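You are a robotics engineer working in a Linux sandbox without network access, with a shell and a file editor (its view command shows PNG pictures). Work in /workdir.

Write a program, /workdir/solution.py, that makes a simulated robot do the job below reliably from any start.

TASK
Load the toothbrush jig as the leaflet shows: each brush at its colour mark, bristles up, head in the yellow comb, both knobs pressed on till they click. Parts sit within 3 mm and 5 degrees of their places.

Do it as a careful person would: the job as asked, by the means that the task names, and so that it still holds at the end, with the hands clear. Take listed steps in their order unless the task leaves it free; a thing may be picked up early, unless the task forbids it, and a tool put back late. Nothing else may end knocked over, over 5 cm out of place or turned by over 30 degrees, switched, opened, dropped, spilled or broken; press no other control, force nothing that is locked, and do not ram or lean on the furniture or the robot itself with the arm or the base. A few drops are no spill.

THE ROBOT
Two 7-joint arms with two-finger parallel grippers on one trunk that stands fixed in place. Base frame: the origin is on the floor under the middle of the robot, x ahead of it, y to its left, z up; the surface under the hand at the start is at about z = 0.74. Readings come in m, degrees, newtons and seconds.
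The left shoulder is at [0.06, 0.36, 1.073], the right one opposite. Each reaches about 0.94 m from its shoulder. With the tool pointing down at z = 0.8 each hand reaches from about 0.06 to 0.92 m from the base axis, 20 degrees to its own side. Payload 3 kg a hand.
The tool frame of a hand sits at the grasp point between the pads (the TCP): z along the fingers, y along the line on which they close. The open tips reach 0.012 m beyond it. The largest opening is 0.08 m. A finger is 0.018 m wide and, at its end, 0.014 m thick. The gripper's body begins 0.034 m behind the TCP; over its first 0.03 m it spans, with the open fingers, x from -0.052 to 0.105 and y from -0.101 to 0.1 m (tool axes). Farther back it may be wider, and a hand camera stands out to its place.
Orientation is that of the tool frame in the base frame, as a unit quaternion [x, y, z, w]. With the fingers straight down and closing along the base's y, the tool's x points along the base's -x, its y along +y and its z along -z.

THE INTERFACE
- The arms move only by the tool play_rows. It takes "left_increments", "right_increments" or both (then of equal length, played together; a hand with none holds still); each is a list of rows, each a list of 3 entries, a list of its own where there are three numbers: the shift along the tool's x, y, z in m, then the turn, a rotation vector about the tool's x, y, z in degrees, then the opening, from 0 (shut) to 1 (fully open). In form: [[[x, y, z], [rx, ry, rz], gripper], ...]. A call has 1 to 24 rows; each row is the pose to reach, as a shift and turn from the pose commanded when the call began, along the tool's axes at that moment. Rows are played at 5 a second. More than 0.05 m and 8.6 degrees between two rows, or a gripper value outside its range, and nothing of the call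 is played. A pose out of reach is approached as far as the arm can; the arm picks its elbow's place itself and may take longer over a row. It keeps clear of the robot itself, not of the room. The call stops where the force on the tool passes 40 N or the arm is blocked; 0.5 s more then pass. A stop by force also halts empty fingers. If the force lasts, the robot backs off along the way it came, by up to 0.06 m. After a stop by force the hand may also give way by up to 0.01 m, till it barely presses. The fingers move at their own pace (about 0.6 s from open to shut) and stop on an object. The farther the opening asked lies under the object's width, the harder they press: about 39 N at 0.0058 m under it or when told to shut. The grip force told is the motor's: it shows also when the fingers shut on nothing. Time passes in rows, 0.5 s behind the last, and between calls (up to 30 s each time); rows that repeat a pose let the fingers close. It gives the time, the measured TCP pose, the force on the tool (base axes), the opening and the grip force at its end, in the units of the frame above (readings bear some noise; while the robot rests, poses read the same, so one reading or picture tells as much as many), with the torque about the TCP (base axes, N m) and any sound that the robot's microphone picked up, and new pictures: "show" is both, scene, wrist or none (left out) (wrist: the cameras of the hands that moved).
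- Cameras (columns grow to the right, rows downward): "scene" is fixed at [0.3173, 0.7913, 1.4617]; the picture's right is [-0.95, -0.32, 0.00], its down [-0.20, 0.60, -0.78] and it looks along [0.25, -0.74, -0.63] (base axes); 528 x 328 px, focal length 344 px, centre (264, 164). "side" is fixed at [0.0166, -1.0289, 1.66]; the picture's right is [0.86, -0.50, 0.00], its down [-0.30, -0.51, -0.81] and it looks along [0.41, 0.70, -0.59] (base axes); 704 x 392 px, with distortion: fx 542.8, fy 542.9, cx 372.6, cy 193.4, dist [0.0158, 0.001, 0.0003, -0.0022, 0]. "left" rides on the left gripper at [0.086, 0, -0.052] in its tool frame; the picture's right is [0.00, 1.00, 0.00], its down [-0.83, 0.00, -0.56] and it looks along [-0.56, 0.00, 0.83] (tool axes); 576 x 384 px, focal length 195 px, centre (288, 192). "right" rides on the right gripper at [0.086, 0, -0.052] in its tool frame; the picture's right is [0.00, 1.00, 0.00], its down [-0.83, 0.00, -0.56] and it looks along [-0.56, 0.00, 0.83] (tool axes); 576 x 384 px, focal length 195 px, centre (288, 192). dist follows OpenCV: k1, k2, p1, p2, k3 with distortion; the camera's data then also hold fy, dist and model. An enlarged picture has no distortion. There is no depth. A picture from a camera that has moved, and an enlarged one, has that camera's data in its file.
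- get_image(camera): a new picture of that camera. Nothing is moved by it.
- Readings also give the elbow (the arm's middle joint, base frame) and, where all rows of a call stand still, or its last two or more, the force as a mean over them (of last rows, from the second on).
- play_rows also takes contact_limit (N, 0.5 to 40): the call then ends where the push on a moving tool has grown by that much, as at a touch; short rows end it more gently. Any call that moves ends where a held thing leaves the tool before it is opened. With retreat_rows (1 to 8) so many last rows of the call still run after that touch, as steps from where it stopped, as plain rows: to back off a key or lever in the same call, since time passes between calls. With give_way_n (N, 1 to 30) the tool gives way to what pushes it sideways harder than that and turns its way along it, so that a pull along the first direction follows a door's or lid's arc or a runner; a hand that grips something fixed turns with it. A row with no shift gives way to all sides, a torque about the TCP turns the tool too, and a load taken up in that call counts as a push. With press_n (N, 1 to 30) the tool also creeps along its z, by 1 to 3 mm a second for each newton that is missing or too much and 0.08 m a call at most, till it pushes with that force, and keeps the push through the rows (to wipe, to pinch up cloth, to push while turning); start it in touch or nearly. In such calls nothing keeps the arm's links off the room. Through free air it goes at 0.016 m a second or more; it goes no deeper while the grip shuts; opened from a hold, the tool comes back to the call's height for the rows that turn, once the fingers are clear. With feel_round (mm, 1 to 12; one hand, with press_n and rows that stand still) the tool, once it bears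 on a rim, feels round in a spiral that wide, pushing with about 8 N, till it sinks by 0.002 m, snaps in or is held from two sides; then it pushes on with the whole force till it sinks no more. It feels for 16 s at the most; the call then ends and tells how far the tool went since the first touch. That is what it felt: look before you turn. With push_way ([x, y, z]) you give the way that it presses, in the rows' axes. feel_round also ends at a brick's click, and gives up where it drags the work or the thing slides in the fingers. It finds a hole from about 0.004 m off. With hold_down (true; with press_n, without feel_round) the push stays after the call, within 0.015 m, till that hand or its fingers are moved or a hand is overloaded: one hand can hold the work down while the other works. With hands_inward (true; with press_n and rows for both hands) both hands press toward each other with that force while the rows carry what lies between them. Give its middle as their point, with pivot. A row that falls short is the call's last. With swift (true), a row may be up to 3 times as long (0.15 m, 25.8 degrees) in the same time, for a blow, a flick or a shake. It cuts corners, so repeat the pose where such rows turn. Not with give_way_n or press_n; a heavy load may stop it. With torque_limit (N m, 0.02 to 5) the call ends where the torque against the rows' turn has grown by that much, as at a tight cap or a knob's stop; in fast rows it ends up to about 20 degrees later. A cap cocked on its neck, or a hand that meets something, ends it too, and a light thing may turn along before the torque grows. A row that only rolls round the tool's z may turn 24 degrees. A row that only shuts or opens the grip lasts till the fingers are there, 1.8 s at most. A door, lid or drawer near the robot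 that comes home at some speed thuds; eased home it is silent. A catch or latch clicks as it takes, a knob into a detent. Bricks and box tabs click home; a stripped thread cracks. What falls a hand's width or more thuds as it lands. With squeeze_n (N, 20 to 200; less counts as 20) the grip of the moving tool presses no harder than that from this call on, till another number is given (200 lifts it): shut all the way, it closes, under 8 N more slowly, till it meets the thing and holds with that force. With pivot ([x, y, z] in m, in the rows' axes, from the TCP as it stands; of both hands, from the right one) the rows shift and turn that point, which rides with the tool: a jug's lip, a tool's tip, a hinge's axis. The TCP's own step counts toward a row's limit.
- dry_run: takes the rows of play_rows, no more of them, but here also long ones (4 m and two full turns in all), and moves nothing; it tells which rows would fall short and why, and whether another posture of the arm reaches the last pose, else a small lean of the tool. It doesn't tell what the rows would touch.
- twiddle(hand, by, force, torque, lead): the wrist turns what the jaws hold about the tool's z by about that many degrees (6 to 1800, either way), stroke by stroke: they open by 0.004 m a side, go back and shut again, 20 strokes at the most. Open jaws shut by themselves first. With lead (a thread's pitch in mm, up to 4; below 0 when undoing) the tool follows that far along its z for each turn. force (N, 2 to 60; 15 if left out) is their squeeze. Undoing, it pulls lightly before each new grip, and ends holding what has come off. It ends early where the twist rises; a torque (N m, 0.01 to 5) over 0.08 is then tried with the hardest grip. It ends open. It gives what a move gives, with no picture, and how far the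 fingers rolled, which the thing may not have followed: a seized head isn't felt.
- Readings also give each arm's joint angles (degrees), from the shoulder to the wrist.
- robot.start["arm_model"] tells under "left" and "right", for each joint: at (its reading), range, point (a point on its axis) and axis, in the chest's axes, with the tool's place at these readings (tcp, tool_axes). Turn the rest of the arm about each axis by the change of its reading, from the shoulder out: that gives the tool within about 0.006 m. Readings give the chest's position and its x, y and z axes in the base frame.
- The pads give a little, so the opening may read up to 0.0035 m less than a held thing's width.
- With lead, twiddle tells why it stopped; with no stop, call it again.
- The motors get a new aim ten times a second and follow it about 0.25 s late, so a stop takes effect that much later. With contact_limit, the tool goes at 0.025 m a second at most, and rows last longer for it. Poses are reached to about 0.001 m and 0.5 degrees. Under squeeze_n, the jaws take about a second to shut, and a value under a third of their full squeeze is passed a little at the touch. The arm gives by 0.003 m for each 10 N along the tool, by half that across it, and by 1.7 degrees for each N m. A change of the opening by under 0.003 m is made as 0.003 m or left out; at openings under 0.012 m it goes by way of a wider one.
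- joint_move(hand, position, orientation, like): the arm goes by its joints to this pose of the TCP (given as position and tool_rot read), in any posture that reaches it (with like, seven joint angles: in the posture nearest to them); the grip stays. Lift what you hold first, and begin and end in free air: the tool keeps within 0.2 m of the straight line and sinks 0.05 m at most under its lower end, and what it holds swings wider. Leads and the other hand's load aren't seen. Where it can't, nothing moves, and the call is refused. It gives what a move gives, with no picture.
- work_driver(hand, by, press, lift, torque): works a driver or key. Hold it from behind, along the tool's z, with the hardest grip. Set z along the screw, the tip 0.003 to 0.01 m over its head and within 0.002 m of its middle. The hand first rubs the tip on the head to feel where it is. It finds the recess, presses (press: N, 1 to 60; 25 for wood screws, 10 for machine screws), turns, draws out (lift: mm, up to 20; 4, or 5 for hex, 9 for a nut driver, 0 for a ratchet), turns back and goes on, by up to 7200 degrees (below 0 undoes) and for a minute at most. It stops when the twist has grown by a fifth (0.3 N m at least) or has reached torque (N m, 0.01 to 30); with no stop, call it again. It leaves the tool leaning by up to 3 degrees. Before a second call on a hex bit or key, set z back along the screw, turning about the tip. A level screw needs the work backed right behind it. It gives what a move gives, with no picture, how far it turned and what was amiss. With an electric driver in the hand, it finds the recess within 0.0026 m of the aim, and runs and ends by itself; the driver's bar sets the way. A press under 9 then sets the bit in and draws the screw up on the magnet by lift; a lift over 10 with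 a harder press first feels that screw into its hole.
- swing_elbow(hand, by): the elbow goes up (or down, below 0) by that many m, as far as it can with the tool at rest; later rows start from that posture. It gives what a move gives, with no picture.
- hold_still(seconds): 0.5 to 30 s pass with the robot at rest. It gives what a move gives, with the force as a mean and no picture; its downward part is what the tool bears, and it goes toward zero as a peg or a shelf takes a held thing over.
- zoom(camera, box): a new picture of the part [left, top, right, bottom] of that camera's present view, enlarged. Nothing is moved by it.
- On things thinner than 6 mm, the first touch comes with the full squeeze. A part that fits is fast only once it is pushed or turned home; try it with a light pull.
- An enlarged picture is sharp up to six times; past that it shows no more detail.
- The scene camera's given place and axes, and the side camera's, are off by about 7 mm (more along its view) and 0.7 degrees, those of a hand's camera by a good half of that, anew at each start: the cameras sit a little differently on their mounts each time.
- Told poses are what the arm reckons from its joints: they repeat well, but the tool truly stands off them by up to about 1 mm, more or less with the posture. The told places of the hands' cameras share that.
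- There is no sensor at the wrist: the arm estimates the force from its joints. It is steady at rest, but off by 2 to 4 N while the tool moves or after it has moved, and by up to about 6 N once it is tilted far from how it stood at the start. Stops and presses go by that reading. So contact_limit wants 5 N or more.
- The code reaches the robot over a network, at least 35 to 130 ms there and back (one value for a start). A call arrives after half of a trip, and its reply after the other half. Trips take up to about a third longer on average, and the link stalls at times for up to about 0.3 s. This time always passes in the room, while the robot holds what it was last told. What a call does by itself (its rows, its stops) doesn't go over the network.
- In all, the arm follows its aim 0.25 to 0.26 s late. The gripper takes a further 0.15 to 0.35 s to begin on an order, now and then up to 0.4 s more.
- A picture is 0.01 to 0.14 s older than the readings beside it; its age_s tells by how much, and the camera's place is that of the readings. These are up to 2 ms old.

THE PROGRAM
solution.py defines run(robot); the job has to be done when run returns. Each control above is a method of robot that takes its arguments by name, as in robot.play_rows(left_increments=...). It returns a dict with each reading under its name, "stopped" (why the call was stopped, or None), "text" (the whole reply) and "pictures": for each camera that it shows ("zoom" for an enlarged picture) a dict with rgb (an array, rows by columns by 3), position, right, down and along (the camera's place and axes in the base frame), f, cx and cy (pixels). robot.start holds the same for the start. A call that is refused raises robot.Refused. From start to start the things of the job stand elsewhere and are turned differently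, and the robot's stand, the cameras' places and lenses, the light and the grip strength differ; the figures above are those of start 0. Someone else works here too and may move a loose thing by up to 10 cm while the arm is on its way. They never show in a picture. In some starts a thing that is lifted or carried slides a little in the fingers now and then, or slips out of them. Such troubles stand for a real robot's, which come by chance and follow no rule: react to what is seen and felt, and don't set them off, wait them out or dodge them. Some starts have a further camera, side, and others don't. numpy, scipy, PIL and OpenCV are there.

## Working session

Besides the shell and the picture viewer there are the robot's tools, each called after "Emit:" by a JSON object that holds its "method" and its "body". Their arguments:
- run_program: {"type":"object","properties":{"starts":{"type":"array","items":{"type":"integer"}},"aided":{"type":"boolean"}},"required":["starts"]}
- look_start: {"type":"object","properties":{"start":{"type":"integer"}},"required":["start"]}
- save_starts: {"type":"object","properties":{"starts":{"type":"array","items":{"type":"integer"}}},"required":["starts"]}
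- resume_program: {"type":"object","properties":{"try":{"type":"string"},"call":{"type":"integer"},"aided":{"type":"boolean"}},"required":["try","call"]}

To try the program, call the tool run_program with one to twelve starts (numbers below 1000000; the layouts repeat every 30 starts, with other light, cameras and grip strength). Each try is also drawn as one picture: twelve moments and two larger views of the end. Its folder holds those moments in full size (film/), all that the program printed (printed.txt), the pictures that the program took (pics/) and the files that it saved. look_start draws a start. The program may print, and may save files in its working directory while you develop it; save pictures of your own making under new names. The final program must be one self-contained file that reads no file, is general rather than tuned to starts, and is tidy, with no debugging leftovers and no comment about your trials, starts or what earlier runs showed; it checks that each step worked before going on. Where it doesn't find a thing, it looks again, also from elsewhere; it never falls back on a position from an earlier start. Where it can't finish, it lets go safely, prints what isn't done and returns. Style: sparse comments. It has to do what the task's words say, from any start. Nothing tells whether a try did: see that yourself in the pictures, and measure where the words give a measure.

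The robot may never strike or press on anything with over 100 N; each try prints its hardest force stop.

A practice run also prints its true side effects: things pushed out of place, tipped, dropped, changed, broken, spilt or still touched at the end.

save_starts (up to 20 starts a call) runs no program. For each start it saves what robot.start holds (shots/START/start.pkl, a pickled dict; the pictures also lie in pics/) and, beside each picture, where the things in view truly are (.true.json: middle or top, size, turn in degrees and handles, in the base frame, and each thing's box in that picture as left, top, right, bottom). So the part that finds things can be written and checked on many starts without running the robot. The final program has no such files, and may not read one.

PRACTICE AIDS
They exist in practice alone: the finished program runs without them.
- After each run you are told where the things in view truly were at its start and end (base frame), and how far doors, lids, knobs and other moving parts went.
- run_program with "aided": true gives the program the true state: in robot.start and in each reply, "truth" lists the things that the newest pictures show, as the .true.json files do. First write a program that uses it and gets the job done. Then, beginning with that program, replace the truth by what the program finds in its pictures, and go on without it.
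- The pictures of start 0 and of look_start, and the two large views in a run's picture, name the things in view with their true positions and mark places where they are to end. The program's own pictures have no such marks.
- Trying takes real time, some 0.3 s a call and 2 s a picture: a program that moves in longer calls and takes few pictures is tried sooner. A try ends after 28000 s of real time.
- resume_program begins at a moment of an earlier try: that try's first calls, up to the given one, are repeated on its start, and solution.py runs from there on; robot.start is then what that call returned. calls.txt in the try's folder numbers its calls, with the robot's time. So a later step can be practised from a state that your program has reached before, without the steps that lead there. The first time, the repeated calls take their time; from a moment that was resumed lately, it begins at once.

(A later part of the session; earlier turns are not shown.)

```bash
cd /workdir/runs/060_start148; grep -n "^#\|passed its" trace.txt | grep -v "#  off\|#  unwind\|#  aim\|#  sight\|#  gauge" | cut -c1-210 | head -90
```

```text
3:#  jig [686.63, 90.04, 750.0, 0.06, -0.0, 0.0] 0.5118 ['green', 'green', 'pink', 'white', 'white', 'white', 'white', 'pink', 'orange', 'orange']
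9:#  left [683.52, 100.08, 749.66, 0.02, -0.0, 0.0] 0.7031 [2.72, -5.18, 7.75, 0.03, 0.1, 0.47]
10:#  ['green', 'green', 'pink', 'white', 'white', 'white', 'white', 'pink', 'orange', 'orange']
21:#  right [683.82, 99.99, 750.59, 0.04, -0.0, 0.0] 0.7685 [-0.47, 3.0, -6.22, -0.13, 0.26, 0.05]
22:#  ['green', 'green', 'pink', 'white', 'white', 'white', 'white', 'pink', 'orange', 'orange']
27:#  leaflet 1.8652000427246094 [918.21, 89.01, 740.12, -2.01, -0.0, 0.0]
28:#  red bar 1.0 0.98 [878.34, 97.37, 740.12, 89.08, -0.0, 0.0]
29:#  orange brush 0.9900000095367432 0.72 [692.95, -244.75, 740.12, -86.95, -0.0, 0.0]
30:#  orange brush 0.7300000190734863 0.41 [754.42, 361.65, 740.12, -96.95, -0.0, 0.0]
31:#  brass knob 1.0 0.82 [463.57, 221.61, 740.12, 0.0, -0.0, 0.0]
32:#  brass knob 0.9700000286102295 1.0 [480.61, -96.26, 740.12, 0.0, -0.0, 0.0]
39:#  trace [877.46, 101.18, 748.49, 87.68, 1.4, -0.02]
40:#  recognise [(0, 0.89, [740.0, 89.0, 0.0, -8.0]), (0, 0.89, [740.0, -91.0, -0.0, 8.0]), (0, 0.82, [740.0, 89.0, -0.0, 0.0]), (0, 0.82, [740.0, -91.0, -0.0, 0.0]), (1, 0.53, [740.0, 89.0, -0.0, 0.0])]
41:#  examine red bar [0.0, -0.0, 0.0] 0.8904 [878.16, 97.07, 739.66, 88.84, -0.0, 0.0]
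51:#  trace [694.99, -245.12, 743.67, -86.82, -1.52, -0.0]
52:#  recognise [(0, 1.0, [741.0, -86.0, -0.0, 0.0]), (0, 0.95, [741.0, -86.0, -0.0, -2.0]), (3, 0.94, [737.0, -86.0, 3.0, 2.0]), (3, 0.82, [741.0, -86.0, -0.0, 0.0]), (1, 0.66, [741.0, -86.0, -0.0, 0.0])]
53:#  examine orange brush [0.0, -0.0, 0.0] 0.9997 [692.95, -244.56, 740.59, -86.43, 0.0, 0.0]
60:#  trace [464.39, 222.18, 750.71, 0.0, -0.0, 0.0]
61:#  recognise [(0, 1.0, [740.0, -1.0, -0.0, 0.0]), (0, 0.93, [740.0, -2.0, -0.0, 0.0]), (1, 0.61, [740.0, 0.0, -0.0, 0.0]), (1, 0.55, [739.0, 1.0, -0.0, 0.0]), (1, 0.49, [740.0, 94.0, -0.0, 0.0])]
63:#  hollow 0.26840001344680786 0.2475000023841858
64:#  examine brass knob [0.0, -0.0, 0.0] 1.0 [465.3, 221.81, 739.66, -1.41, -0.0, 0.0]
73:#  trace [480.33, -96.56, 754.71, 0.0, -0.0, 0.0]
74:#  recognise [(0, 1.0, [741.0, -1.0, -0.0, 0.0]), (0, 0.93, [740.0, -1.0, -0.0, 0.0]), (1, 0.58, [741.0, -0.0, -0.0, 0.0]), (1, 0.53, [739.0, 0.0, -0.0, 0.0]), (1, 0.5, [741.0, 91.0, -0.0, 0.0])]
77:#  hollow 0.18240000307559967 0.2003999948501587
78:#  examine brass knob [0.0, -0.0, 0.0] 1.0 [481.58, -96.33, 740.59, -0.95, -0.0, 0.0]
79:#  rummage [(0.97, [756.0, 360.04, 748.12, 82.0]), (0.91, [750.0, 358.04, 775.12, 86.0]), (0.58, [1040.0, 66.04, 748.12, 6.0]), (0.51, [1040.0, 792.04, 748.12, 0.0]), (0.49, [950.0, -597.96, 748.12, 0.0]), (
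91:#  trace [757.57, 363.4, 749.56, 81.66, 5.46, -0.02]
92:#  recognise [(3, 0.82, [740.0, -98.0, -0.0, 0.0]), (3, 0.77, [740.0, -97.0, -0.0, 8.0]), (1, 0.74, [744.0, -98.0, -4.0, -8.0]), (0, 0.69, [745.0, -98.0, -4.0, 12.0]), (1, 0.64, [740.0, -98.0, -0.0, 0.0])]
93:#  examine orange brush [-0.0, -2.5, 180.0] 0.8231 [755.61, 363.31, 739.66, -97.56, 0.0, 0.0]
94:#  handover orange brush
120:1161.7 r [500.1, -30.9, 752.9] [89.2, -0.7, -0.2] gap 11.7 grip 25.8 F [-1.3, 1.2, 1.1] M [-0.15, -0.05, 0.02] q [34, 34, 2, 124, -6, 22, -48] v47 stops so far: 2, the hardest at 40 N | stopped in row 2 (ri
126:#  rummage [(0.93, [498.0, 48.54, 748.12, 90.0]), (0.84, [486.0, 40.54, 775.12, 90.0]), (0.56, [462.0, 230.54, 748.12, 82.0]), (0.44, [492.0, -65.46, 748.12, 80.0]), (0.42, [484.0, 164.54, 748.12, 106.0]), 
130:#  trace [502.14, 46.29, 741.42, 90.27, -1.99, -0.0]
131:#  recognise [(0, 1.0, [741.0, 90.0, -0.0, 0.0]), (0, 0.95, [741.0, 90.0, -0.0, 2.0]), (3, 0.92, [737.0, 90.0, 3.0, -0.0]), (3, 0.78, [741.0, 90.0, -0.0, 0.0]), (2, 0.73, [741.0, 89.0, -0.0, 0.0])]
132:#  examine orange brush [0.0, -0.0, 0.0] 1.0007 [502.01, 45.48, 740.59, 90.13, -0.0, 0.0]
137:#  ends blue comb 0.92 [0.74, -0.19, -0.96, -0.08, 0.19, -0.0] [-1.5, -0.4]
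140:#  ends yellow comb 0.91 [-0.6, -0.41, -1.06, 0.1, 0.14, 0.0] [-1.4, -0.7]
142:#  check green brush 0.81 [-0.6, 0.45, -0.0, -0.89, 0.0, -0.8]
144:#  check green brush 0.78 [0.02, -0.03, -0.0, -0.3, 0.0, -1.5]
146:#  check pink brush 0.81 [1.48, 0.02, -0.0, -0.32, 0.0, -0.2]
148:#  check white brush 0.94 [-0.17, 0.61, -0.0, -0.94, -0.0, -0.7]
150:#  check white brush 0.93 [-0.08, 0.48, -0.0, -0.92, -0.0, -0.6]
153:#  check white brush 0.96 [2.28, 0.33, -0.0, -0.88, -0.0, -1.0]
170:#  check white brush 0.84 [-1.06, -0.27, -0.0, -0.21, 0.0, -1.9]
172:#  check white brush 0.92 [1.59, 0.04, -0.0, 0.14, -0.0, -0.3]
174:#  check pink brush 0.81 [0.79, 0.71, -0.0, -0.4, 0.0, -0.2]
178:#  check white brush 0.93 [0.31, 0.93, -0.0, -0.52, -0.0, -1.5]
179:#  direct orange brush right -8 0 0 0.025
200:#  check orange brush 0.93 [-0.2, -0.31, -0.0, 0.11, -0.0, -0.1]
201:#  direct orange brush right -15 0 0 0.025
219:#  check orange brush 0.93 [0.52, -0.35, -0.0, 0.41, 0.0, 2.6]
225:#  ends blue comb 0.94 [0.81, -0.48, -0.87, -0.04, 0.14, 0.0] [-1.2, -0.5]
228:#  ends yellow comb 0.93 [0.68, -0.5, -1.12, 0.06, 0.14, 0.0] [-1.5, -0.7]
230:#  check green brush 0.78 [-0.65, 0.99, -0.0, -0.09, 0.0, -2.6]
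232:#  check green brush 0.81 [-0.11, 1.34, -0.0, -0.29, -0.0, -1.2]
234:#  check pink brush 0.81 [1.48, 0.91, -0.0, -0.21, -0.0, -0.6]
236:#  check white brush 0.92 [-0.31, 1.06, -0.0, -0.16, -0.0, -0.8]
238:#  check white brush 0.93 [0.01, 0.89, -0.0, -0.11, 0.0, 0.5]
242:#  check white brush 0.86 [-0.81, 0.08, -0.0, 0.19, 0.0, -2.1]
244:#  check white brush 0.96 [1.87, 1.15, -0.0, -0.21, -0.0, -0.5]
246:#  check pink brush 0.81 [0.83, 0.69, -0.0, 0.05, 0.0, -0.6]
251:#  check orange brush 0.94 [0.72, -0.39, -0.0, 0.54, 0.0, 0.3]
256:#  check orange brush 0.9 [0.31, 0.73, -0.0, -0.36, 0.0, -0.8]
257:#  drag red bar left [882.3, 141.2, 764.28, -14.89, -24.0, -180.0] [-0.0251, 0.102, 0.0]
270:#  rummage [(1.0, [856.95, 188.64, 748.12, 90.0]), (0.92, [844.95, 198.64, 775.12, 88.0]), (0.35, [850.95, 386.64, 748.12, 96.0]), (0.35, [856.95, -9.36, 748.12, 90.0]), (0.35, [830.95, 0.64, 775.12, 82.0])
276:#  trace [857.57, 188.63, 749.7, 89.25, -0.07, 0.0]
277:#  recognise [(0, 0.92, [740.0, 89.0, -0.0, 0.0]), (0, 0.92, [740.0, -91.0, -0.0, 0.0]), (0, 0.81, [740.0, 89.0, 0.0, 4.0]), (0, 0.81, [740.0, -91.0, -0.0, -4.0]), (1, 0.52, [742.0, 89.0, 0.0, 9.0])]
278:#  examine red bar [0.0, -0.0, 0.0] 0.9161 [857.69, 189.31, 739.66, 89.16, -0.0, 0.0]
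279:#  drag red bar left [863.86, 187.99, 763.27, -12.07, -12.0, -180.0] [-0.0257, 0.1018, 0.0]
291:#  rummage [(1.0, [831.71, 289.2, 748.12, 90.0]), (0.92, [821.71, 299.2, 775.12, 88.0]), (0.36, [845.71, 489.2, 748.12, 82.0]), (0.35, [837.71, 91.2, 748.12, 96.0]), (0.35, [827.71, 99.2, 775.12, 96.0]), (0
297:#  trace [833.12, 289.75, 749.79, 89.12, -0.09, 0.0]
298:#  recognise [(0, 0.78, [740.0, 89.0, -0.0, 0.0]), (0, 0.78, [740.0, -91.0, -0.0, 0.0]), (0, 0.68, [741.0, 89.0, 0.0, -2.0]), (0, 0.68, [741.0, -91.0, -0.0, 2.0]), (1, 0.37, [740.0, 89.0, -0.0, 0.0])]
299:#  examine red bar [0.0, -0.0, 0.0] 0.7834 [832.77, 290.13, 739.66, 89.07, -0.0, 0.0]
300:#  direct red bar left 0 0 0 0.03
322:#  check red bar 0.95 [-0.0, 0.16, 0.0, -0.16, -0.0, 0.0]
323:#  direct brass knob left 0 0 0 0.03
347:#  direct brass knob right 0 0 0 0.03
372:## The jig is loaded.
```

```bash
cd /workdir/runs/060_start148; sed -n 94,125p trace.txt | cut -c1-330; cd ..; for f in 04[89]*/trace.txt 040*/trace.txt 038*/trace.txt; do grep -H -B3 "passed its limit" $f | cut -c1-260; done
```

```text
#  handover orange brush
1108.0 l [752.7, 337.8, 807.7] [82.6, -0.0, -0.5] gap 46.1 grip 0.0 F [-1.1, -1.8, 0.5] M [0.13, -0.15, -0.14] q [6, 45, -5, 92, 5, 43, 82] v42 stops so far: 1, the hardest at 40 N
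#  sight orange brush 0.66 [754.93, 363.35, 739.66, -97.91, -0.0, 0.0] [0.05, -0.68, 0.0, -0.35, -0.0, 0.0]
1109.2 l [751.4, 337.3, 777.3] [82.1, 0.2, 0.2] gap 25.9 grip 0.1 F [0.6, 2.2, -0.8] M [-0.28, 0.08, -0.22] q [6, 48, -4, 91, 5, 41, 81] v43 stops so far: 1, the hardest at 40 N
1111.0 l [751.5, 337.4, 753.3] [82.1, 0.1, 0.1] gap 25.9 grip 0.0 F [-2.7, 0.9, -0.9] M [-0.1, -0.4, -0.04] q [6, 51, -4, 90, 5, 39, 81] v43 stops so far: 1, the hardest at 40 N
1112.2 l [751.5, 337.5, 753.3] [82.1, -0.2, -0.1] gap 10.4 grip 26.1 F [-2.3, 1.4, 0.1] M [-0.12, -0.29, -0.09] q [5, 51, -4, 90, 6, 39, 81] v43 stops so far: 1, the hardest at 40 N
1113.6 l [751.3, 337.2, 793.0] [82.1, 0.2, -0.0] gap 10.4 grip 26.0 F [0.4, 0.3, 0.2] M [0.0, 0.1, -0.31] q [6, 47, -5, 92, 5, 42, 81] v43 stops so far: 1, the hardest at 40 N
1117.4 l [714.2, 242.0, 910.3] [5.5, -13.6, 0.0] gap 10.2 grip 26.3 F [-0.6, 0.0, -0.2] M [0.04, 0.1, -0.19] q [-6, 31, 15, 102, 8, 47, 7] v43 stops so far: 1, the hardest at 40 N
1121.0 l [667.9, 121.9, 908.5] [-90.6, -29.2, -0.4] gap 10.2 grip 26.0 F [-0.6, -0.3, 1.3] M [0.26, -0.01, 0.0] q [-26, 37, 47, 111, 5, 34, -82] v43 stops so far: 1, the hardest at 40 N
1124.6 l [625.7, 9.0, 909.8] [-179.9, -45.0, 0.4] gap 10.2 grip 26.0 F [-0.7, 0.0, 2.2] M [0.43, -0.11, -0.03] q [-36, 60, 66, 114, -21, 23, -152] v43 stops so far: 1, the hardest at 40 N
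1128.2 r [524.9, -70.7, 980.3] [2.5, 45.2, -0.2] gap 60.0 grip 0.0 F [-1.2, 0.0, -0.5] M [0.23, -0.11, -0.04] q [-1, 4, 26, 134, 66, 43, -30] v43 stops so far: 1, the hardest at 40 N
#  gauge orange brush 0.62 [-0.89, -0.72, 0.76, 0.73, 0.55, 0.0]
1131.0 r [525.1, -57.7, 968.8] [2.4, 45.2, 1.3] gap 33.0 grip 0.0 F [0.4, -0.4, -1.6] M [0.06, -0.15, 0.08] q [0, 7, 26, 132, 66, 42, -29] v45 stops so far: 1, the hardest at 40 N
1132.4 r [524.8, -26.0, 937.8] [1.9, 44.8, 1.3] gap 33.0 grip 0.0 F [-0.3, -0.4, -1.9] M [0.23, 0.11, 0.1] q [2, 13, 28, 130, 68, 36, -30] v45 stops so far: 1, the hardest at 40 N
1134.7 r [523.6, -0.7, 912.4] [2.0, 45.0, 1.0] gap 33.0 grip 0.1 F [0.7, -1.5, -0.1] M [0.02, 0.09, 0.26] q [5, 18, 29, 128, 71, 31, -33] v45 stops so far: 1, the hardest at 40 N
1136.1 r [524.1, -0.4, 912.6] [2.0, 45.0, 1.0] gap 11.7 grip 26.1 F [0.3, 0.4, 1.5] M [-0.23, 0.05, 0.16] q [5, 19, 29, 127, 71, 31, -32] v45 stops so far: 1, the hardest at 40 N
1137.3 l [626.2, 9.3, 910.0] [-179.9, -45.0, 0.3] gap 30.2 grip 0.0 F [-0.9, -0.2, 2.0] M [0.29, -0.23, -0.14] q [-36, 60, 66, 114, -21, 23, -152] v45 stops so far: 1, the hardest at 40 N
1139.5 l [626.9, 94.6, 994.6] [-180.4, -45.0, 0.5] gap 30.2 grip 0.1 F [-2.0, -1.6, -0.2] M [0.25, -0.26, -0.14] q [-54, 56, 79, 119, -18, 35, -155] v45 stops so far: 1, the hardest at 40 N
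#  gauge orange brush 0.78 [-2.62, 1.5, 0.0, 0.99, 0.0, -0.0]
1148.4 l [622.5, 361.0, 973.6] [-87.1, -22.0, 0.3] gap 30.2 grip 0.0 F [-1.5, -1.9, 1.4] M [0.31, -0.29, -0.15] q [-67, 23, 65, 121, 1, 50, -92] v46 stops so far: 1, the hardest at 40 N
1152.2 l [619.3, 609.2, 954.0] [0.1, 0.3, -0.1] gap 30.2 grip 0.2 F [-2.8, 1.4, -1.6] M [-0.07, -0.32, -0.32] q [-52, 21, 30, 112, -14, 50, -15] v46 stops so far: 1, the hardest at 40 N
#  unwind left [-52.5, 21.1, 30.5, 111.8, -14.0, 50.5, -14.6]
1154.0 l [619.5, 609.0, 953.9] [0.0, 0.2, -0.1] gap 30.2 grip 0.1 F [-2.3, -0.6, -0.1] M [-0.01, -0.2, -0.23] q [-24, 18, 0, 112, 0, 49, -24] v46 stops so far: 1, the hardest at 40 N
1158.8 r [500.0, -34.0, 793.3] [88.9, 0.1, 0.1] gap 11.7 grip 26.2 F [-0.7, 0.6, 1.3] M [-0.28, 0.03, -0.01] q [32, 28, 4, 127, -4, 25, -50] v46 stops so far: 1, the hardest at 40 N
#  gauge orange brush 0.8 [-3.17, 0.11, 6.26, 0.09, -0.8, 0.0]
1160.5 r [500.9, -30.5, 762.3] [89.1, -0.7, -0.3] gap 11.7 grip 25.9 F [-0.1, 0.3, 2.2] M [0.03, -0.02, 0.0] q [34, 33, 2, 125, -6, 23, -48] v47 stops so far: 1, the hardest at 40 N
1161.7 r [500.1, -30.9, 752.9] [89.2, -0.7, -0.2] gap 11.7 grip 25.8 F [-1.3, 1.2, 1.1] M [-0.15, -0.05, 0.02] q [34, 34, 2, 124, -6, 22, -48] v47 stops so far: 2, the hardest at 40 N | stopped in row 2 (right hand): the force on the tool passed its limit at 40 N (the readings are from after the stop); the commanded pose is now 
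#  off [-0.32, 0.42, 4.46, 0.23, 0.01, -0.1]
1163.0 r [500.1, -31.0, 752.9] [89.1, -0.7, -0.2] gap 21.8 grip 0.0 F [-0.8, 1.5, 0.7] M [-0.19, -0.06, 0.0] q [34, 34, 2, 124, -6, 22, -48] v47 stops so far: 2, the hardest at 40 N
1164.6 r [500.0, -30.4, 792.5] [89.1, -0.7, -0.2] gap 21.8 grip 0.2 F [-0.9, 0.3, -0.3] M [-0.03, -0.06, -0.03] q [33, 29, 3, 126, -5, 26, -48] v47 stops so far: 2, the hardest at 40 N
1165.6 r [500.1, -30.5, 807.2] [89.1, -0.7, -0.2] gap 44.6 grip 0.0 F [-0.4, 2.1, -0.5] M [-0.28, -0.13, 0.08] q [33, 26, 4, 126, -5, 27, -48] v47 stops so far: 2, the hardest at 40 N
1169.6 r [470.2, 38.4, 961.2] [0.0, 0.0, 0.0] gap 79.7 grip 0.1 F [-0.6, -0.4, -0.9] M [-0.03, -0.06, -0.14] q [50, 12, -6, 121, 2, 48, 43] v47 stops so far: 2, the hardest at 40 N
048_start104/trace.txt-#  sight white brush 0.84 [683.64, 194.74, 767.02, -0.22, -0.84, 0.0] [-0.04, -0.24, 0.0, -0.07, -0.0, -0.0]
048_start104/trace.txt-598.5 l [683.3, 195.0, 797.2] [-194.8, 0.1, -0.1] gap 0.0 grip 26.4 F [-1.9, 0.9, -4.4] M [-0.32, -0.17, 0.07] q [12, 39, 2, 105, -3, 36, -178] v92 
048_start104/trace.txt-600.0 l [683.9, 195.2, 789.4] [-195.3, -0.3, 0.2] gap 0.0 grip 26.7 F [-1.1, 2.1, -4.2] M [-0.43, -0.23, 0.12] q [12, 40, 3, 104, -3, 36, -179] v92 stopped in row 2 (left hand): the force on the tool changed by as much as was asked; the 
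048_start104/trace.txt:605.1 l [601.0, 220.8, 787.9] [-194.1, -1.0, -2.5] gap 8.8 grip 2.1 F [4.4, 1.2, -1.1] M [-0.23, 0.17, 0.02] q [10, 30, 4, 126, -4, 22, -177] v92 stops so far: 1, the hardest at 42 N | stopped in row 22 (left hand): the force on the tool
--
048_start104/trace.txt-#  sight white brush 0.84 [683.61, 194.77, 766.76, -0.15, -0.53, 0.0] [-0.02, -0.2, 0.0, -0.05, 0.0, -0.0]
048_start104/trace.txt-653.6 l [683.5, 194.3, 798.1] [-195.1, -0.1, 0.2] gap 0.0 grip 26.2 F [0.2, 1.5, -4.9] M [-0.38, 0.07, 0.02] q [12, 39, 3, 104, -3, 36, -178] v98 stops so far: 1, the hardest at 42 N
048_start104/trace.txt-655.0 l [684.1, 194.2, 789.6] [-195.1, -0.1, 0.2] gap 0.0 grip 26.9 F [-0.6, 2.2, -3.4] M [-0.36, -0.17, 0.04] q [12, 40, 3, 104, -3, 36, -178] v98 stops so far: 1, the hardest at 42 N | stopped in row 2 (left hand): the force on the too
048_start104/trace.txt:658.8 l [623.7, 194.6, 788.6] [-194.8, -0.0, -0.3] gap 0.0 grip 0.1 F [-0.6, 0.8, -2.5] M [-0.21, -0.24, 0.12] q [12, 33, 4, 118, -4, 28, -176] v98 stops so far: 2, the hardest at 42 N | stopped in row 17 (left hand): the force on the to
049_start107/trace.txt-493.1 r [710.7, -81.7, 780.5] [180.1, 5.4, 0.1] gap 9.9 grip 28.2 F [-0.5, 0.0, 1.4] M [0.08, -0.03, 0.1] q [16, 50, 7, 88, 0, 40, -159] v76 
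049_start107/trace.txt-494.3 r [710.8, -81.6, 779.5] [180.1, 5.4, 0.1] gap 12.9 grip 0.1 F [-0.5, -0.2, 0.5] M [0.01, -0.01, 0.07] q [16, 50, 7, 88, 0, 40, -159] v76 
049_start107/trace.txt-495.7 r [710.3, -84.7, 804.1] [180.1, 5.4, 0.1] gap 12.9 grip 0.0 F [-0.4, 1.3, 0.1] M [-0.2, -0.05, -0.01] q [17, 47, 6, 90, 1, 42, -160] v76 
049_start107/trace.txt:496.7 r [699.7, -78.5, 814.8] [180.7, 4.4, -0.7] gap 43.9 grip 0.1 F [1.0, 5.5, -1.6] M [-0.07, -0.29, 0.09] q [18, 44, 6, 93, 0, 41, -158] v76 stops so far: 1, the hardest at 40 N | stopped in row 2 (right hand): the force on the tool p
049_start107/trace.txt-#  FORCE failed the right hand was stopped on its way
049_start107/trace.txt-#  TRUTH orange right 76 0.91 1.2 0 [0, 0, 0, 0, 0, 0, 0, 0, 0, 0]
049_start107/trace.txt-#  check orange brush 0.91 [-0.33, -0.21, -0.0, 0.1, 0.0, 1.2]
049_start107/trace.txt:498.8 r [710.4, -85.6, 813.8] [163.1, 3.4, -2.1] gap 44.6 grip 0.0 F [3.0, -0.4, -1.8] M [0.0, -0.1, 0.2] q [21, 45, 2, 91, 2, 40, -142] v77 stops so far: 2, the hardest at 52 N | stopped in row 5 (right hand): the force on the tool pass
049_start113/trace.txt-854.4 r [709.4, 81.7, 780.2] [-0.1, -4.4, -0.3] gap 9.6 grip 36.9 F [-0.6, -1.9, 0.1] M [-0.05, -0.01, 0.09] q [44, 74, -20, 44, 16, 66, 31] v129 
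049_start113/trace.txt-855.7 r [709.5, 81.8, 780.2] [-0.1, -4.4, -0.3] gap 12.7 grip 0.0 F [-0.6, -1.8, 0.0] M [-0.06, -0.01, 0.1] q [44, 74, -20, 45, 16, 66, 31] v129 
049_start113/trace.txt-857.2 r [709.3, 84.1, 804.6] [-0.1, -4.4, -0.3] gap 12.7 grip 0.1 F [0.4, -2.0, 0.6] M [-0.11, 0.27, 0.0] q [44, 71, -20, 46, 16, 67, 31] v129 
049_start113/trace.txt:858.2 r [699.3, 82.2, 812.1] [-0.6, -3.3, -0.7] gap 37.2 grip 0.1 F [2.7, -2.0, -1.9] M [0.05, -0.02, -0.35] q [46, 66, -20, 56, 17, 63, 30] v129 stops so far: 1, the hardest at 40 N | stopped in row 2 (right hand): the force on the tool
040_start86/trace.txt-1624.0 l [774.3, 199.0, 789.8] [85.9, -9.5, 0.7] gap 30.0 grip 0.0 F [0.6, -3.0, -2.0] M [0.28, 0.13, -0.24] q [20, 54, -11, 79, 25, 49, 82] v233 
040_start86/trace.txt-1625.3 l [775.0, 198.9, 776.5] [85.9, -9.5, 0.7] gap 30.0 grip 0.0 F [1.3, -2.8, -0.4] M [0.3, 0.26, -0.21] q [19, 56, -11, 78, 25, 48, 82] v233 
040_start86/trace.txt-1630.9 l [778.6, 198.2, 776.2] [86.7, -9.5, 0.2] gap 16.2 grip 34.5 F [14.7, -6.0, -5.3] M [0.24, 0.14, 0.28] q [19, 56, -11, 77, 25, 48, 83] v233 
040_start86/trace.txt:1631.9 l [778.9, 197.8, 789.7] [87.0, -9.4, -0.2] gap 26.3 grip 0.1 F [3.5, -2.1, 3.4] M [0.17, 0.43, -0.15] q [20, 55, -11, 78, 25, 48, 83] v233 stops so far: 1, the hardest at 58 N | stopped in row 3 (left hand): the force on the tool p
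040_start86/trace.txt-## Looking again: the left hand was stopped on its way.
040_start86/trace.txt:1633.0 l [777.0, 198.8, 779.5] [87.7, -9.0, 0.9] gap 26.3 grip 0.1 F [2.0, -1.9, -1.7] M [0.22, 0.21, -0.39] q [20, 56, -11, 77, 25, 49, 84] v233 stops so far: 2, the hardest at 58 N | stopped in row 3 (left hand): the force on the tool p
040_start86/trace.txt-#  gauge red bar 0.82 [0.12, 0.32, -17.77, 4.62, 0.04, -0.02]
040_start86/trace.txt:1634.2 l [778.4, 198.7, 779.7] [88.4, -8.7, 1.2] gap 24.1 grip 3.3 F [1.5, -0.5, -1.8] M [0.01, 0.28, -0.31] q [20, 56, -12, 76, 24, 50, 86] v234 stops so far: 3, the hardest at 58 N | stopped in row 2 (left hand): the force on the tool p
040_start86/trace.txt-## Looking again: the left hand was stopped on its way.
040_start86/trace.txt:1635.3 l [778.4, 198.7, 781.9] [89.4, -8.3, 1.1] gap 21.6 grip 3.5 F [1.6, -0.6, -1.2] M [0.07, 0.19, -0.26] q [20, 56, -12, 76, 24, 50, 87] v234 stops so far: 4, the hardest at 58 N | stopped in row 3 (left hand): the force on the tool p
040_start86/trace.txt-#  gauge red bar 0.92 [0.03, 5.84, -24.24, -4.37, 0.15, -0.02]
040_start86/trace.txt:1642.0 l [778.9, 200.0, 782.5] [78.8, -7.6, 0.7] gap 25.8 grip 3.5 F [1.7, -2.5, -1.4] M [0.29, 0.24, -0.29] q [19, 56, -10, 76, 22, 49, 77] v235 stops so far: 5, the hardest at 58 N | stopped in row 5 (left hand): the force on the tool p
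040_start86/trace.txt-## Looking again: the left hand was stopped on its way.
040_start86/trace.txt:1643.2 l [780.2, 200.3, 787.7] [79.6, -6.8, 1.8] gap 17.9 grip 4.5 F [4.3, -1.8, -2.6] M [0.18, 0.39, -0.28] q [19, 56, -11, 75, 21, 51, 79] v235 stops so far: 6, the hardest at 58 N | stopped in row 3 (left hand): the force on the tool p
--
040_start86/trace.txt-#  sight green brush 0.8 [685.29, 151.31, 765.78, -0.7, 0.21, 0.0] [-1.14, 0.1, 0.0, 0.43, -0.0, 0.0]
040_start86/trace.txt-2238.5 l [684.8, 151.3, 799.6] [-197.8, -0.1, -0.2] gap 0.0 grip 27.3 F [1.6, -1.2, -1.5] M [0.15, 0.25, -0.14] q [16, 41, 3, 101, -3, 38, -178] v323 stops so far: 6, the hardest at 58 N
040_start86/trace.txt-2239.7 l [684.5, 151.2, 791.1] [-197.8, -0.1, -0.2] gap 0.0 grip 27.2 F [0.9, -2.1, -1.3] M [0.25, 0.13, -0.06] q [16, 42, 3, 101, -3, 37, -178] v323 stops so far: 6, the hardest at 58 N | stopped in row 2 (left hand): the force on the to
040_start86/trace.txt:2244.8 l [600.6, 178.4, 788.6] [-196.8, -0.9, -2.7] gap 3.1 grip 0.0 F [2.9, -1.3, 0.0] M [0.2, 0.45, -0.13] q [14, 31, 4, 124, -5, 23, -175] v323 stops so far: 7, the hardest at 58 N | stopped in row 22 (left hand): the force on the tool
--
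040_start86/trace.txt-#  sight green brush 0.81 [682.48, 151.64, 765.24, -0.53, -0.01, -0.0] [-1.33, 0.19, -0.0, 0.36, 0.0, 0.0]
040_start86/trace.txt-2282.2 l [682.5, 151.3, 799.5] [-197.9, 0.1, -0.0] gap 0.0 grip 26.8 F [3.1, -0.3, -1.8] M [0.06, 0.36, -0.31] q [11, 41, 8, 102, -9, 38, -174] v328 stops so far: 7, the hardest at 58 N
040_start86/trace.txt-2283.4 l [682.9, 151.3, 791.4] [-197.9, 0.1, -0.1] gap 0.0 grip 27.6 F [3.8, -0.4, -1.6] M [0.1, 0.38, -0.19] q [11, 42, 8, 101, -9, 37, -174] v328 stops so far: 7, the hardest at 58 N | stopped in row 2 (left hand): the force on the tool
040_start86/trace.txt:2288.6 l [600.2, 175.5, 788.3] [-196.6, -0.9, -2.8] gap 0.0 grip 0.1 F [6.2, 0.9, -2.3] M [0.16, 0.18, -0.07] q [10, 31, 8, 124, -11, 23, -170] v328 stops so far: 8, the hardest at 58 N | stopped in row 22 (left hand): the force on the to
--
040_start86/trace.txt-#  sight green brush 0.82 [682.6, 151.97, 765.52, -0.22, 0.17, 0.0] [-1.13, 0.17, 0.0, 0.44, 0.0, -0.0]
040_start86/trace.txt-2324.3 l [682.1, 151.5, 798.8] [-198.1, -0.2, 0.1] gap 0.0 grip 27.0 F [1.6, 0.1, -2.1] M [-0.04, 0.25, -0.11] q [6, 42, 13, 101, -13, 39, -171] v333 stops so far: 8, the hardest at 58 N
040_start86/trace.txt-2325.6 l [683.3, 152.3, 791.3] [-198.1, -0.2, 0.1] gap 0.0 grip 27.2 F [1.1, -0.6, -1.5] M [0.07, 0.27, -0.02] q [6, 43, 13, 101, -14, 38, -171] v333 stops so far: 8, the hardest at 58 N | stopped in row 2 (left hand): the force on the to
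040_start86/trace.txt:2330.7 l [600.3, 176.8, 787.8] [-196.9, -0.5, -2.0] gap 0.0 grip 27.2 F [6.1, -0.4, -2.6] M [0.2, 0.47, -0.18] q [5, 32, 13, 123, -16, 25, -167] v333 stops so far: 9, the hardest at 58 N | stopped in row 22 (left hand): the force on the t
--
040_start86/trace.txt-#  sight green brush 0.82 [682.66, 151.93, 764.75, -0.41, -0.17, -0.0] [-0.9, 0.26, 0.0, 0.29, -0.0, -0.0]
040_start86/trace.txt-2366.6 l [682.5, 151.2, 798.6] [-198.3, -0.0, -0.1] gap 0.0 grip 27.2 F [3.0, -0.6, -2.3] M [0.13, 0.31, -0.11] q [2, 42, 18, 101, -19, 39, -168] v338 stops so far: 9, the hardest at 58 N
040_start86/trace.txt-2367.8 l [682.3, 152.2, 791.3] [-198.3, -0.0, -0.1] gap 0.0 grip 27.6 F [2.4, -0.2, -1.2] M [0.04, 0.28, -0.11] q [2, 43, 18, 101, -19, 39, -168] v338 stops so far: 9, the hardest at 58 N | stopped in row 2 (left hand): the force on the t
040_start86/trace.txt:2373.0 l [601.1, 177.7, 788.3] [-197.0, -0.7, -2.3] gap 3.1 grip 0.2 F [3.8, -0.7, -1.8] M [0.19, 0.51, -0.26] q [-1, 33, 18, 122, -22, 25, -163] v338 stops so far: 10, the hardest at 58 N | stopped in row 22 (left hand): the force on the
--
040_start86/trace.txt-#  sight green brush 0.82 [682.7, 152.01, 765.72, -0.19, 0.06, 0.0] [-1.1, 0.09, 0.0, 0.4, 0.0, 0.0]
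040_start86/trace.txt-2410.1 l [682.8, 151.7, 798.9] [-197.8, -0.1, 0.2] gap 0.0 grip 27.0 F [2.5, -0.2, -2.8] M [0.1, 0.41, -0.11] q [-2, 44, 22, 100, -24, 41, -165] v343 stops so far: 10, the hardest at 58 N
040_start86/trace.txt-2411.4 l [683.0, 151.4, 791.3] [-197.8, 0.0, 0.2] gap 0.0 grip 27.3 F [3.0, -0.4, -2.0] M [0.11, 0.39, -0.16] q [-2, 45, 22, 100, -24, 40, -165] v343 stops so far: 10, the hardest at 58 N | stopped in row 2 (left hand): the force on the t
040_start86/trace.txt:2416.5 l [599.6, 175.7, 788.8] [-196.7, -0.8, -2.3] gap 0.0 grip 27.4 F [6.3, -1.1, -2.4] M [0.12, 0.23, -0.08] q [-5, 34, 22, 122, -27, 26, -159] v343 stops so far: 11, the hardest at 58 N | stopped in row 22 (left hand): the force on th
--
040_start86/trace.txt-#  sight green brush 0.83 [682.84, 151.78, 765.64, 0.02, 0.03, 0.0] [-1.1, -0.11, 0.0, 0.3, -0.0, -0.0]
040_start86/trace.txt-2455.0 l [683.2, 152.0, 799.7] [-197.9, -0.1, 0.1] gap 0.0 grip 27.2 F [3.8, -1.6, -0.4] M [0.27, 0.47, -0.2] q [16, 41, 3, 102, -3, 38, -178] v348 stops so far: 11, the hardest at 58 N
040_start86/trace.txt-2456.2 l [682.5, 151.2, 791.4] [-198.5, 0.0, 0.1] gap 0.0 grip 26.8 F [2.9, -0.5, 1.0] M [0.18, 0.44, -0.18] q [16, 42, 3, 101, -3, 37, -178] v348 stops so far: 11, the hardest at 58 N | stopped in row 2 (left hand): the force on the tool
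040_start86/trace.txt:2461.4 l [600.3, 174.5, 788.3] [-197.3, -0.8, -2.5] gap 0.0 grip 0.0 F [8.1, -1.5, -1.1] M [0.25, 0.28, -0.23] q [15, 31, 4, 123, -5, 23, -175] v348 stops so far: 12, the hardest at 58 N | stopped in row 22 (left hand): the force on the t
--
040_start86/trace.txt-#  sight green brush 0.81 [682.76, 151.2, 765.5, -0.54, 0.03, 0.0] [-1.1, -0.1, 0.0, 0.29, -0.0, 0.0]
040_start86/trace.txt-2499.0 l [682.1, 151.4, 799.2] [-198.5, -0.1, 0.1] gap 0.0 grip 27.2 F [2.2, -0.3, -1.0] M [0.08, 0.41, -0.11] q [11, 41, 8, 102, -8, 38, -175] v353 stops so far: 12, the hardest at 58 N
040_start86/trace.txt-2500.3 l [683.7, 150.6, 791.1] [-197.9, -0.2, 0.0] gap 0.0 grip 26.9 F [3.2, -0.3, -0.7] M [0.08, 0.4, -0.08] q [11, 42, 8, 101, -8, 38, -174] v353 stops so far: 12, the hardest at 58 N | stopped in row 2 (left hand): the force on the too
040_start86/trace.txt:2505.4 l [599.9, 174.8, 788.4] [-196.6, -0.7, -2.4] gap 0.0 grip 0.1 F [9.1, 0.9, -2.8] M [0.09, 0.31, -0.17] q [10, 31, 8, 123, -11, 24, -170] v353 stops so far: 13, the hardest at 58 N | stopped in row 22 (left hand): the force on the t
--
040_start86/trace.txt-2542.4 l [682.7, 151.6, 799.2] [-198.2, -0.3, 0.2] gap 0.0 grip 27.2 F [2.7, -0.4, -1.6] M [0.11, 0.33, -0.16] q [6, 42, 13, 101, -13, 38, -172] v358 stops so far: 13, the hardest at 58 N
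040_start86/trace.txt-2543.7 l [683.2, 151.7, 791.3] [-198.2, -0.3, 0.1] gap 0.0 grip 27.0 F [2.2, -1.3, -1.0] M [0.1, 0.3, -0.09] q [6, 42, 13, 101, -14, 38, -172] v358 stops so far: 13, the hardest at 58 N | stopped in row 2 (left hand): the force on the too
040_start86/trace.txt-2548.7 l [601.7, 198.7, 784.0] [-197.7, -0.9, -1.3] gap 0.0 grip 27.4 F [26.3, -14.2, -1.1] M [-0.11, 0.1, 0.36] q [2, 32, 13, 123, -15, 24, -171] v358 stops so far: 13, the hardest at 58 N
040_start86/trace.txt:2549.5 l [607.3, 206.7, 784.8] [-196.7, -0.3, -2.3] gap 37.8 grip 0.0 F [19.3, 12.1, -5.7] M [0.25, 0.17, 0.3] q [2, 32, 12, 123, -16, 24, -170] v358 stops so far: 14, the hardest at 58 N | stopped in row 2 (left hand): the force on the t
--
040_start86/trace.txt-#  sight green brush 0.99 [681.93, 151.3, 762.1, -0.45, 2.9, -0.01] [-0.73, -0.09, 0.0, -0.1, -0.0, 0.0]
040_start86/trace.txt-2689.1 l [682.4, 151.7, 798.4] [-180.1, 0.0, 0.1] gap 0.0 grip 27.3 F [2.0, -1.1, -3.5] M [0.1, 0.35, -0.09] q [13, 41, 6, 102, -6, 38, -158] v375 stops so far: 14, the hardest at 58 N
040_start86/trace.txt-2690.4 l [683.0, 150.5, 789.1] [-180.5, -0.2, 0.3] gap 0.0 grip 27.2 F [1.1, -0.9, -2.7] M [0.13, 0.24, -0.08] q [13, 42, 6, 101, -6, 37, -158] v375 stops so far: 14, the hardest at 58 N | stopped in row 2 (left hand): the force on the to
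040_start86/trace.txt:2693.7 l [675.5, 177.4, 789.3] [-181.3, -1.7, -1.1] gap 10.1 grip 0.1 F [1.5, -0.7, -1.6] M [0.14, 0.19, -0.18] q [9, 40, 7, 106, -6, 33, -161] v375 stops so far: 15, the hardest at 58 N | stopped in row 14 (left hand): the force on the t
--
040_start86/trace.txt-#  sight green brush 0.98 [682.14, 151.13, 762.05, -0.09, 2.79, -0.01] [-0.64, -0.09, 0.0, -0.28, -0.0, -0.0]
040_start86/trace.txt-2730.2 l [682.8, 150.6, 799.0] [-180.1, -0.3, 0.3] gap 0.0 grip 27.2 F [3.8, -0.4, -2.3] M [0.07, 0.43, -0.18] q [12, 41, 7, 101, -7, 38, -157] v380 stops so far: 15, the hardest at 58 N
040_start86/trace.txt-2731.6 l [683.4, 151.1, 789.2] [-180.1, 0.1, -0.1] gap 0.0 grip 27.4 F [1.7, -0.8, -1.5] M [0.11, 0.18, -0.09] q [12, 42, 7, 101, -8, 37, -157] v380 stops so far: 15, the hardest at 58 N | stopped in row 2 (left hand): the force on the to
040_start86/trace.txt:2734.8 l [676.0, 178.3, 789.1] [-180.8, -1.2, -1.1] gap 0.0 grip 0.0 F [0.6, -0.5, -2.7] M [0.05, 0.13, -0.19] q [8, 40, 8, 106, -8, 33, -159] v380 stops so far: 16, the hardest at 58 N | stopped in row 14 (left hand): the force on the to
--
040_start86/trace.txt-#  sight green brush 1.0 [682.08, 151.25, 761.92, -0.51, 2.79, -0.01] [-0.45, -0.35, 0.0, -0.17, -0.0, -0.0]
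040_start86/trace.txt-2770.9 l [682.4, 151.8, 798.8] [-180.5, -0.2, 0.0] gap 0.0 grip 27.3 F [2.5, -1.8, -3.9] M [0.2, 0.21, -0.08] q [11, 41, 8, 102, -9, 38, -157] v385 stops so far: 16, the hardest at 58 N
040_start86/trace.txt-2772.2 l [682.8, 151.2, 789.2] [-180.5, -0.2, 0.0] gap 0.0 grip 26.9 F [2.3, -0.3, -2.2] M [0.09, 0.25, -0.03] q [11, 42, 8, 101, -9, 37, -156] v385 stops so far: 16, the hardest at 58 N | stopped in row 2 (left hand): the force on the to
040_start86/trace.txt:2775.5 l [675.3, 174.6, 789.6] [-181.4, -1.3, -1.0] gap 10.1 grip 0.5 F [1.8, -2.4, -2.0] M [0.27, 0.38, -0.17] q [7, 40, 10, 106, -9, 34, -159] v385 stops so far: 17, the hardest at 58 N | stopped in row 14 (left hand): the force on the 
--
040_start86/trace.txt-#  sight green brush 0.99 [681.97, 151.05, 762.13, -0.18, 2.89, -0.01] [-0.59, -0.34, 0.0, -0.15, -0.0, 0.0]
040_start86/trace.txt-2812.9 l [683.1, 150.9, 798.7] [-180.3, -0.5, 0.1] gap 0.0 grip 27.3 F [1.3, -1.5, -0.5] M [0.08, 0.24, -0.1] q [9, 41, 10, 101, -10, 38, -156] v390 stops so far: 17, the hardest at 58 N
040_start86/trace.txt-2814.3 l [682.8, 150.2, 789.0] [-179.8, -0.2, -0.2] gap 0.0 grip 26.4 F [0.6, -1.9, 0.4] M [0.14, 0.1, -0.09] q [10, 42, 10, 101, -11, 37, -155] v390 stops so far: 17, the hardest at 58 N | stopped in row 2 (left hand): the force on the t
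040_start86/trace.txt:2817.9 l [670.2, 201.3, 789.5] [-179.8, -0.8, -0.5] gap 8.7 grip 0.1 F [3.8, -0.6, -1.7] M [0.15, 0.41, -0.17] q [4, 39, 10, 108, -11, 33, -158] v390 stops so far: 18, the hardest at 58 N | stopped in row 16 (left hand): the force on the 
--
040_start86/trace.txt-#  sight green brush 0.99 [682.12, 151.26, 762.25, -0.36, 3.06, 0.0] [-0.53, -0.36, -0.0, 0.07, 0.0, 0.0]
040_start86/trace.txt-2855.0 l [683.2, 151.4, 799.2] [-180.3, -0.1, 0.2] gap 0.0 grip 27.2 F [3.4, -0.1, -3.0] M [-0.02, 0.4, -0.1] q [8, 42, 12, 101, -12, 39, -154] v395 stops so far: 18, the hardest at 58 N
040_start86/trace.txt-2856.3 l [683.7, 150.9, 789.1] [-180.3, -0.1, 0.1] gap 0.0 grip 26.9 F [2.7, 0.3, -1.0] M [-0.05, 0.34, -0.09] q [8, 43, 11, 101, -12, 38, -154] v395 stops so far: 18, the hardest at 58 N | stopped in row 2 (left hand): the force on the t
040_start86/trace.txt:2859.6 l [676.1, 178.9, 790.7] [-180.9, -1.3, -1.1] gap 10.1 grip 0.1 F [2.8, -0.7, -0.2] M [0.11, 0.41, -0.07] q [4, 40, 13, 106, -13, 34, -157] v395 stops so far: 19, the hardest at 58 N | stopped in row 14 (left hand): the force on the
--
040_start86/trace.txt-#  sight green brush 0.99 [682.09, 150.96, 762.11, -0.13, 2.86, -0.01] [-0.5, -0.38, -0.0, -0.29, -0.0, 0.0]
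040_start86/trace.txt-2896.4 l [683.0, 150.6, 798.2] [-179.8, -0.2, 0.1] gap 0.0 grip 26.8 F [2.7, -1.4, -0.8] M [0.19, 0.37, -0.13] q [6, 42, 13, 101, -13, 39, -153] v400 stops so far: 19, the hardest at 58 N
040_start86/trace.txt-2897.8 l [682.7, 151.5, 789.3] [-180.3, -0.2, 0.1] gap 0.0 grip 27.0 F [2.4, -2.2, 0.7] M [0.32, 0.35, -0.06] q [6, 43, 13, 101, -14, 38, -153] v400 stops so far: 19, the hardest at 58 N | stopped in row 2 (left hand): the force on the to
040_start86/trace.txt:2901.0 l [675.2, 171.7, 787.4] [-181.3, -2.0, -1.1] gap 2.2 grip 0.1 F [2.1, -1.9, -0.7] M [0.12, 0.29, -0.06] q [3, 41, 14, 106, -14, 33, -156] v400 stops so far: 20, the hardest at 58 N | stopped in row 14 (left hand): the force on the 
--
040_start86/trace.txt-#  sight green brush 0.99 [682.37, 150.65, 761.82, -0.61, 3.03, 0.0] [-0.29, -0.11, 0.0, 0.01, 0.0, 0.0]
040_start86/trace.txt-2938.5 l [657.4, 150.6, 800.0] [-199.2, 0.0, 0.1] gap 0.0 grip 26.9 F [2.1, -2.9, -2.2] M [0.3, 0.25, -0.04] q [2, 39, 18, 107, -18, 37, -168] v405 stops so far: 20, the hardest at 58 N
040_start86/trace.txt-2939.8 l [659.0, 151.0, 788.9] [-199.1, 0.1, -0.0] gap 0.0 grip 27.2 F [4.0, -1.7, -0.8] M [0.3, 0.25, -0.11] q [3, 41, 17, 106, -19, 36, -168] v405 stops so far: 20, the hardest at 58 N
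040_start86/trace.txt:2942.9 l [651.8, 182.9, 798.4] [-199.3, -0.1, -0.6] gap 0.0 grip 0.1 F [2.5, 0.0, 2.0] M [0.14, 0.27, -0.22] q [-1, 37, 18, 111, -19, 34, -170] v405 stops so far: 21, the hardest at 58 N | stopped in row 13 (left hand): the force on the t
--
040_start86/trace.txt-#  sight green brush 1.0 [682.19, 150.6, 762.13, -1.03, 2.77, -0.01] [-0.22, -0.36, -0.0, -0.1, 0.0, 0.0]
040_start86/trace.txt-2980.5 l [682.5, 151.0, 799.3] [-181.3, -0.3, 0.3] gap 0.0 grip 27.2 F [2.6, -2.8, -2.4] M [0.19, 0.34, -0.08] q [2, 42, 18, 101, -18, 40, -152] v410 stops so far: 21, the hardest at 58 N
040_start86/trace.txt-2981.8 l [682.6, 151.5, 789.2] [-181.1, 0.1, 0.1] gap 0.0 grip 27.6 F [1.6, -3.2, -1.0] M [0.35, 0.2, -0.04] q [3, 44, 17, 101, -19, 39, -151] v410 stops so far: 21, the hardest at 58 N | stopped in row 2 (left hand): the force on the too
040_start86/trace.txt:2985.3 l [673.8, 175.6, 784.5] [-182.5, -1.4, -1.2] gap 1.7 grip 0.0 F [1.9, -5.5, -0.3] M [0.31, 0.1, -0.06] q [-1, 42, 18, 106, -20, 34, -154] v410 stops so far: 22, the hardest at 58 N | stopped in row 15 (left hand): the force on the 
040_start89/trace.txt-1234.7 l [487.7, 212.4, 754.7] [-89.1, 0.0, 0.0] gap 25.0 grip 0.0 F [-1.8, 0.3, 0.7] M [-0.1, 0.02, 0.23] q [3, 26, 11, 143, -24, 12, -53] v184 
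040_start89/trace.txt-1235.7 l [487.7, 212.4, 754.7] [-89.1, 0.0, 0.0] gap 11.8 grip 27.2 F [-1.8, 0.2, 0.7] M [-0.09, 0.01, 0.2] q [3, 26, 11, 143, -24, 13, -53] v184 
040_start89/trace.txt-1237.1 l [487.7, 212.4, 794.2] [-89.0, 0.1, -0.1] gap 11.8 grip 27.5 F [-2.0, -0.2, -0.9] M [-0.08, -0.08, 0.12] q [-1, 20, 17, 145, -19, 17, -56] v184 
040_start89/trace.txt:1240.0 l [617.5, 186.7, 795.1] [-22.6, 0.4, 2.6] gap 0.0 grip 20.6 F [-1.3, 1.0, -1.1] M [-0.25, -0.04, 0.19] q [12, 33, 5, 117, -4, 33, -3] v184 stops so far: 1, the hardest at 51 N | stopped in row 12 (left hand): the force on the tool 
038_start70/trace.txt-#  sight blue comb 0.93 [604.04, -41.22, 751.11, -89.51, 0.04, 0.0] [0.13, 0.43, 0.0, 0.1, 0.0, -0.0]
038_start70/trace.txt-182.3 r [604.0, -41.4, 785.1] [90.3, 0.2, 0.0] gap 0.0 grip 19.2 F [-0.4, 1.9, 1.2] M [-0.13, -0.14, 0.11] q [41, 40, -11, 108, 13, 34, -68] v36 
038_start70/trace.txt-183.7 r [604.3, -41.2, 776.2] [90.8, 0.2, 0.0] gap 0.0 grip 19.7 F [0.4, 0.3, 1.2] M [-0.07, -0.25, 0.1] q [42, 41, -12, 107, 14, 34, -70] v36 stopped in row 2 (right hand): the force on the tool changed by as much as was asked; the comma
038_start70/trace.txt:185.8 r [608.1, -55.1, 776.7] [90.6, 0.2, -0.3] gap 8.7 grip 0.0 F [7.2, 2.2, 1.2] M [-0.01, -0.02, -0.17] q [41, 40, -12, 108, 14, 33, -71] v36 stops so far: 1, the hardest at 40 N | stopped in row 8 (right hand): the force on the tool p
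038_start75/trace.txt-861.1 l [499.0, 51.6, 790.5] [-88.5, 1.4, 0.1] gap 12.0 grip 24.7 F [0.8, 0.9, -1.2] M [-0.11, -0.2, -0.14] q [54, 29, -17, 128, 17, 26, -64] v125 
038_start75/trace.txt-#  gauge pink brush 0.86 [-8.5, -0.36, 3.25, 0.71, 1.12, -0.0]
038_start75/trace.txt-862.8 l [499.2, 43.5, 759.0] [-89.4, 0.7, -0.2] gap 12.0 grip 24.8 F [0.0, -0.6, -0.9] M [-0.02, -0.07, -0.18] q [52, 34, -14, 126, 18, 23, -66] v126 
038_start75/trace.txt:864.0 l [499.3, 43.5, 752.2] [-89.5, 0.4, 0.1] gap 12.0 grip 24.7 F [0.4, -0.6, -1.5] M [-0.12, 0.04, 0.0] q [51, 35, -13, 125, 19, 22, -67] v126 stops so far: 1, the hardest at 40 N | stopped in row 1 (left hand): the force on the tool p
038_start76/trace.txt-#  drag yellow comb right [654.92, -30.86, 774.86, -0.05, -0.0, 180.0] [-0.0001, -0.105, -0.0]
038_start76/trace.txt-332.3 r [655.1, -31.3, 829.5] [180.0, -0.2, 0.0] gap 40.0 grip 0.0 F [-1.6, 0.6, 2.0] M [-0.11, 0.02, 0.03] q [27, 41, 2, 96, -2, 44, -150] v54 
038_start76/trace.txt-#  sight yellow comb 0.71 [651.55, -30.64, 748.86, -90.19, 0.09, -0.0] [-0.2, -3.37, 0.0, -0.14, 0.0, 0.0]
038_start76/trace.txt:333.6 r [652.3, -31.3, 788.9] [179.9, -0.2, 0.2] gap 0.0 grip 0.2 F [-0.4, -0.5, 2.1] M [0.03, 0.1, 0.07] q [28, 45, 1, 95, -1, 40, -150] v55 stops so far: 1, the hardest at 40 N | stopped in row 3 (right hand): the force on the tool pass
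```

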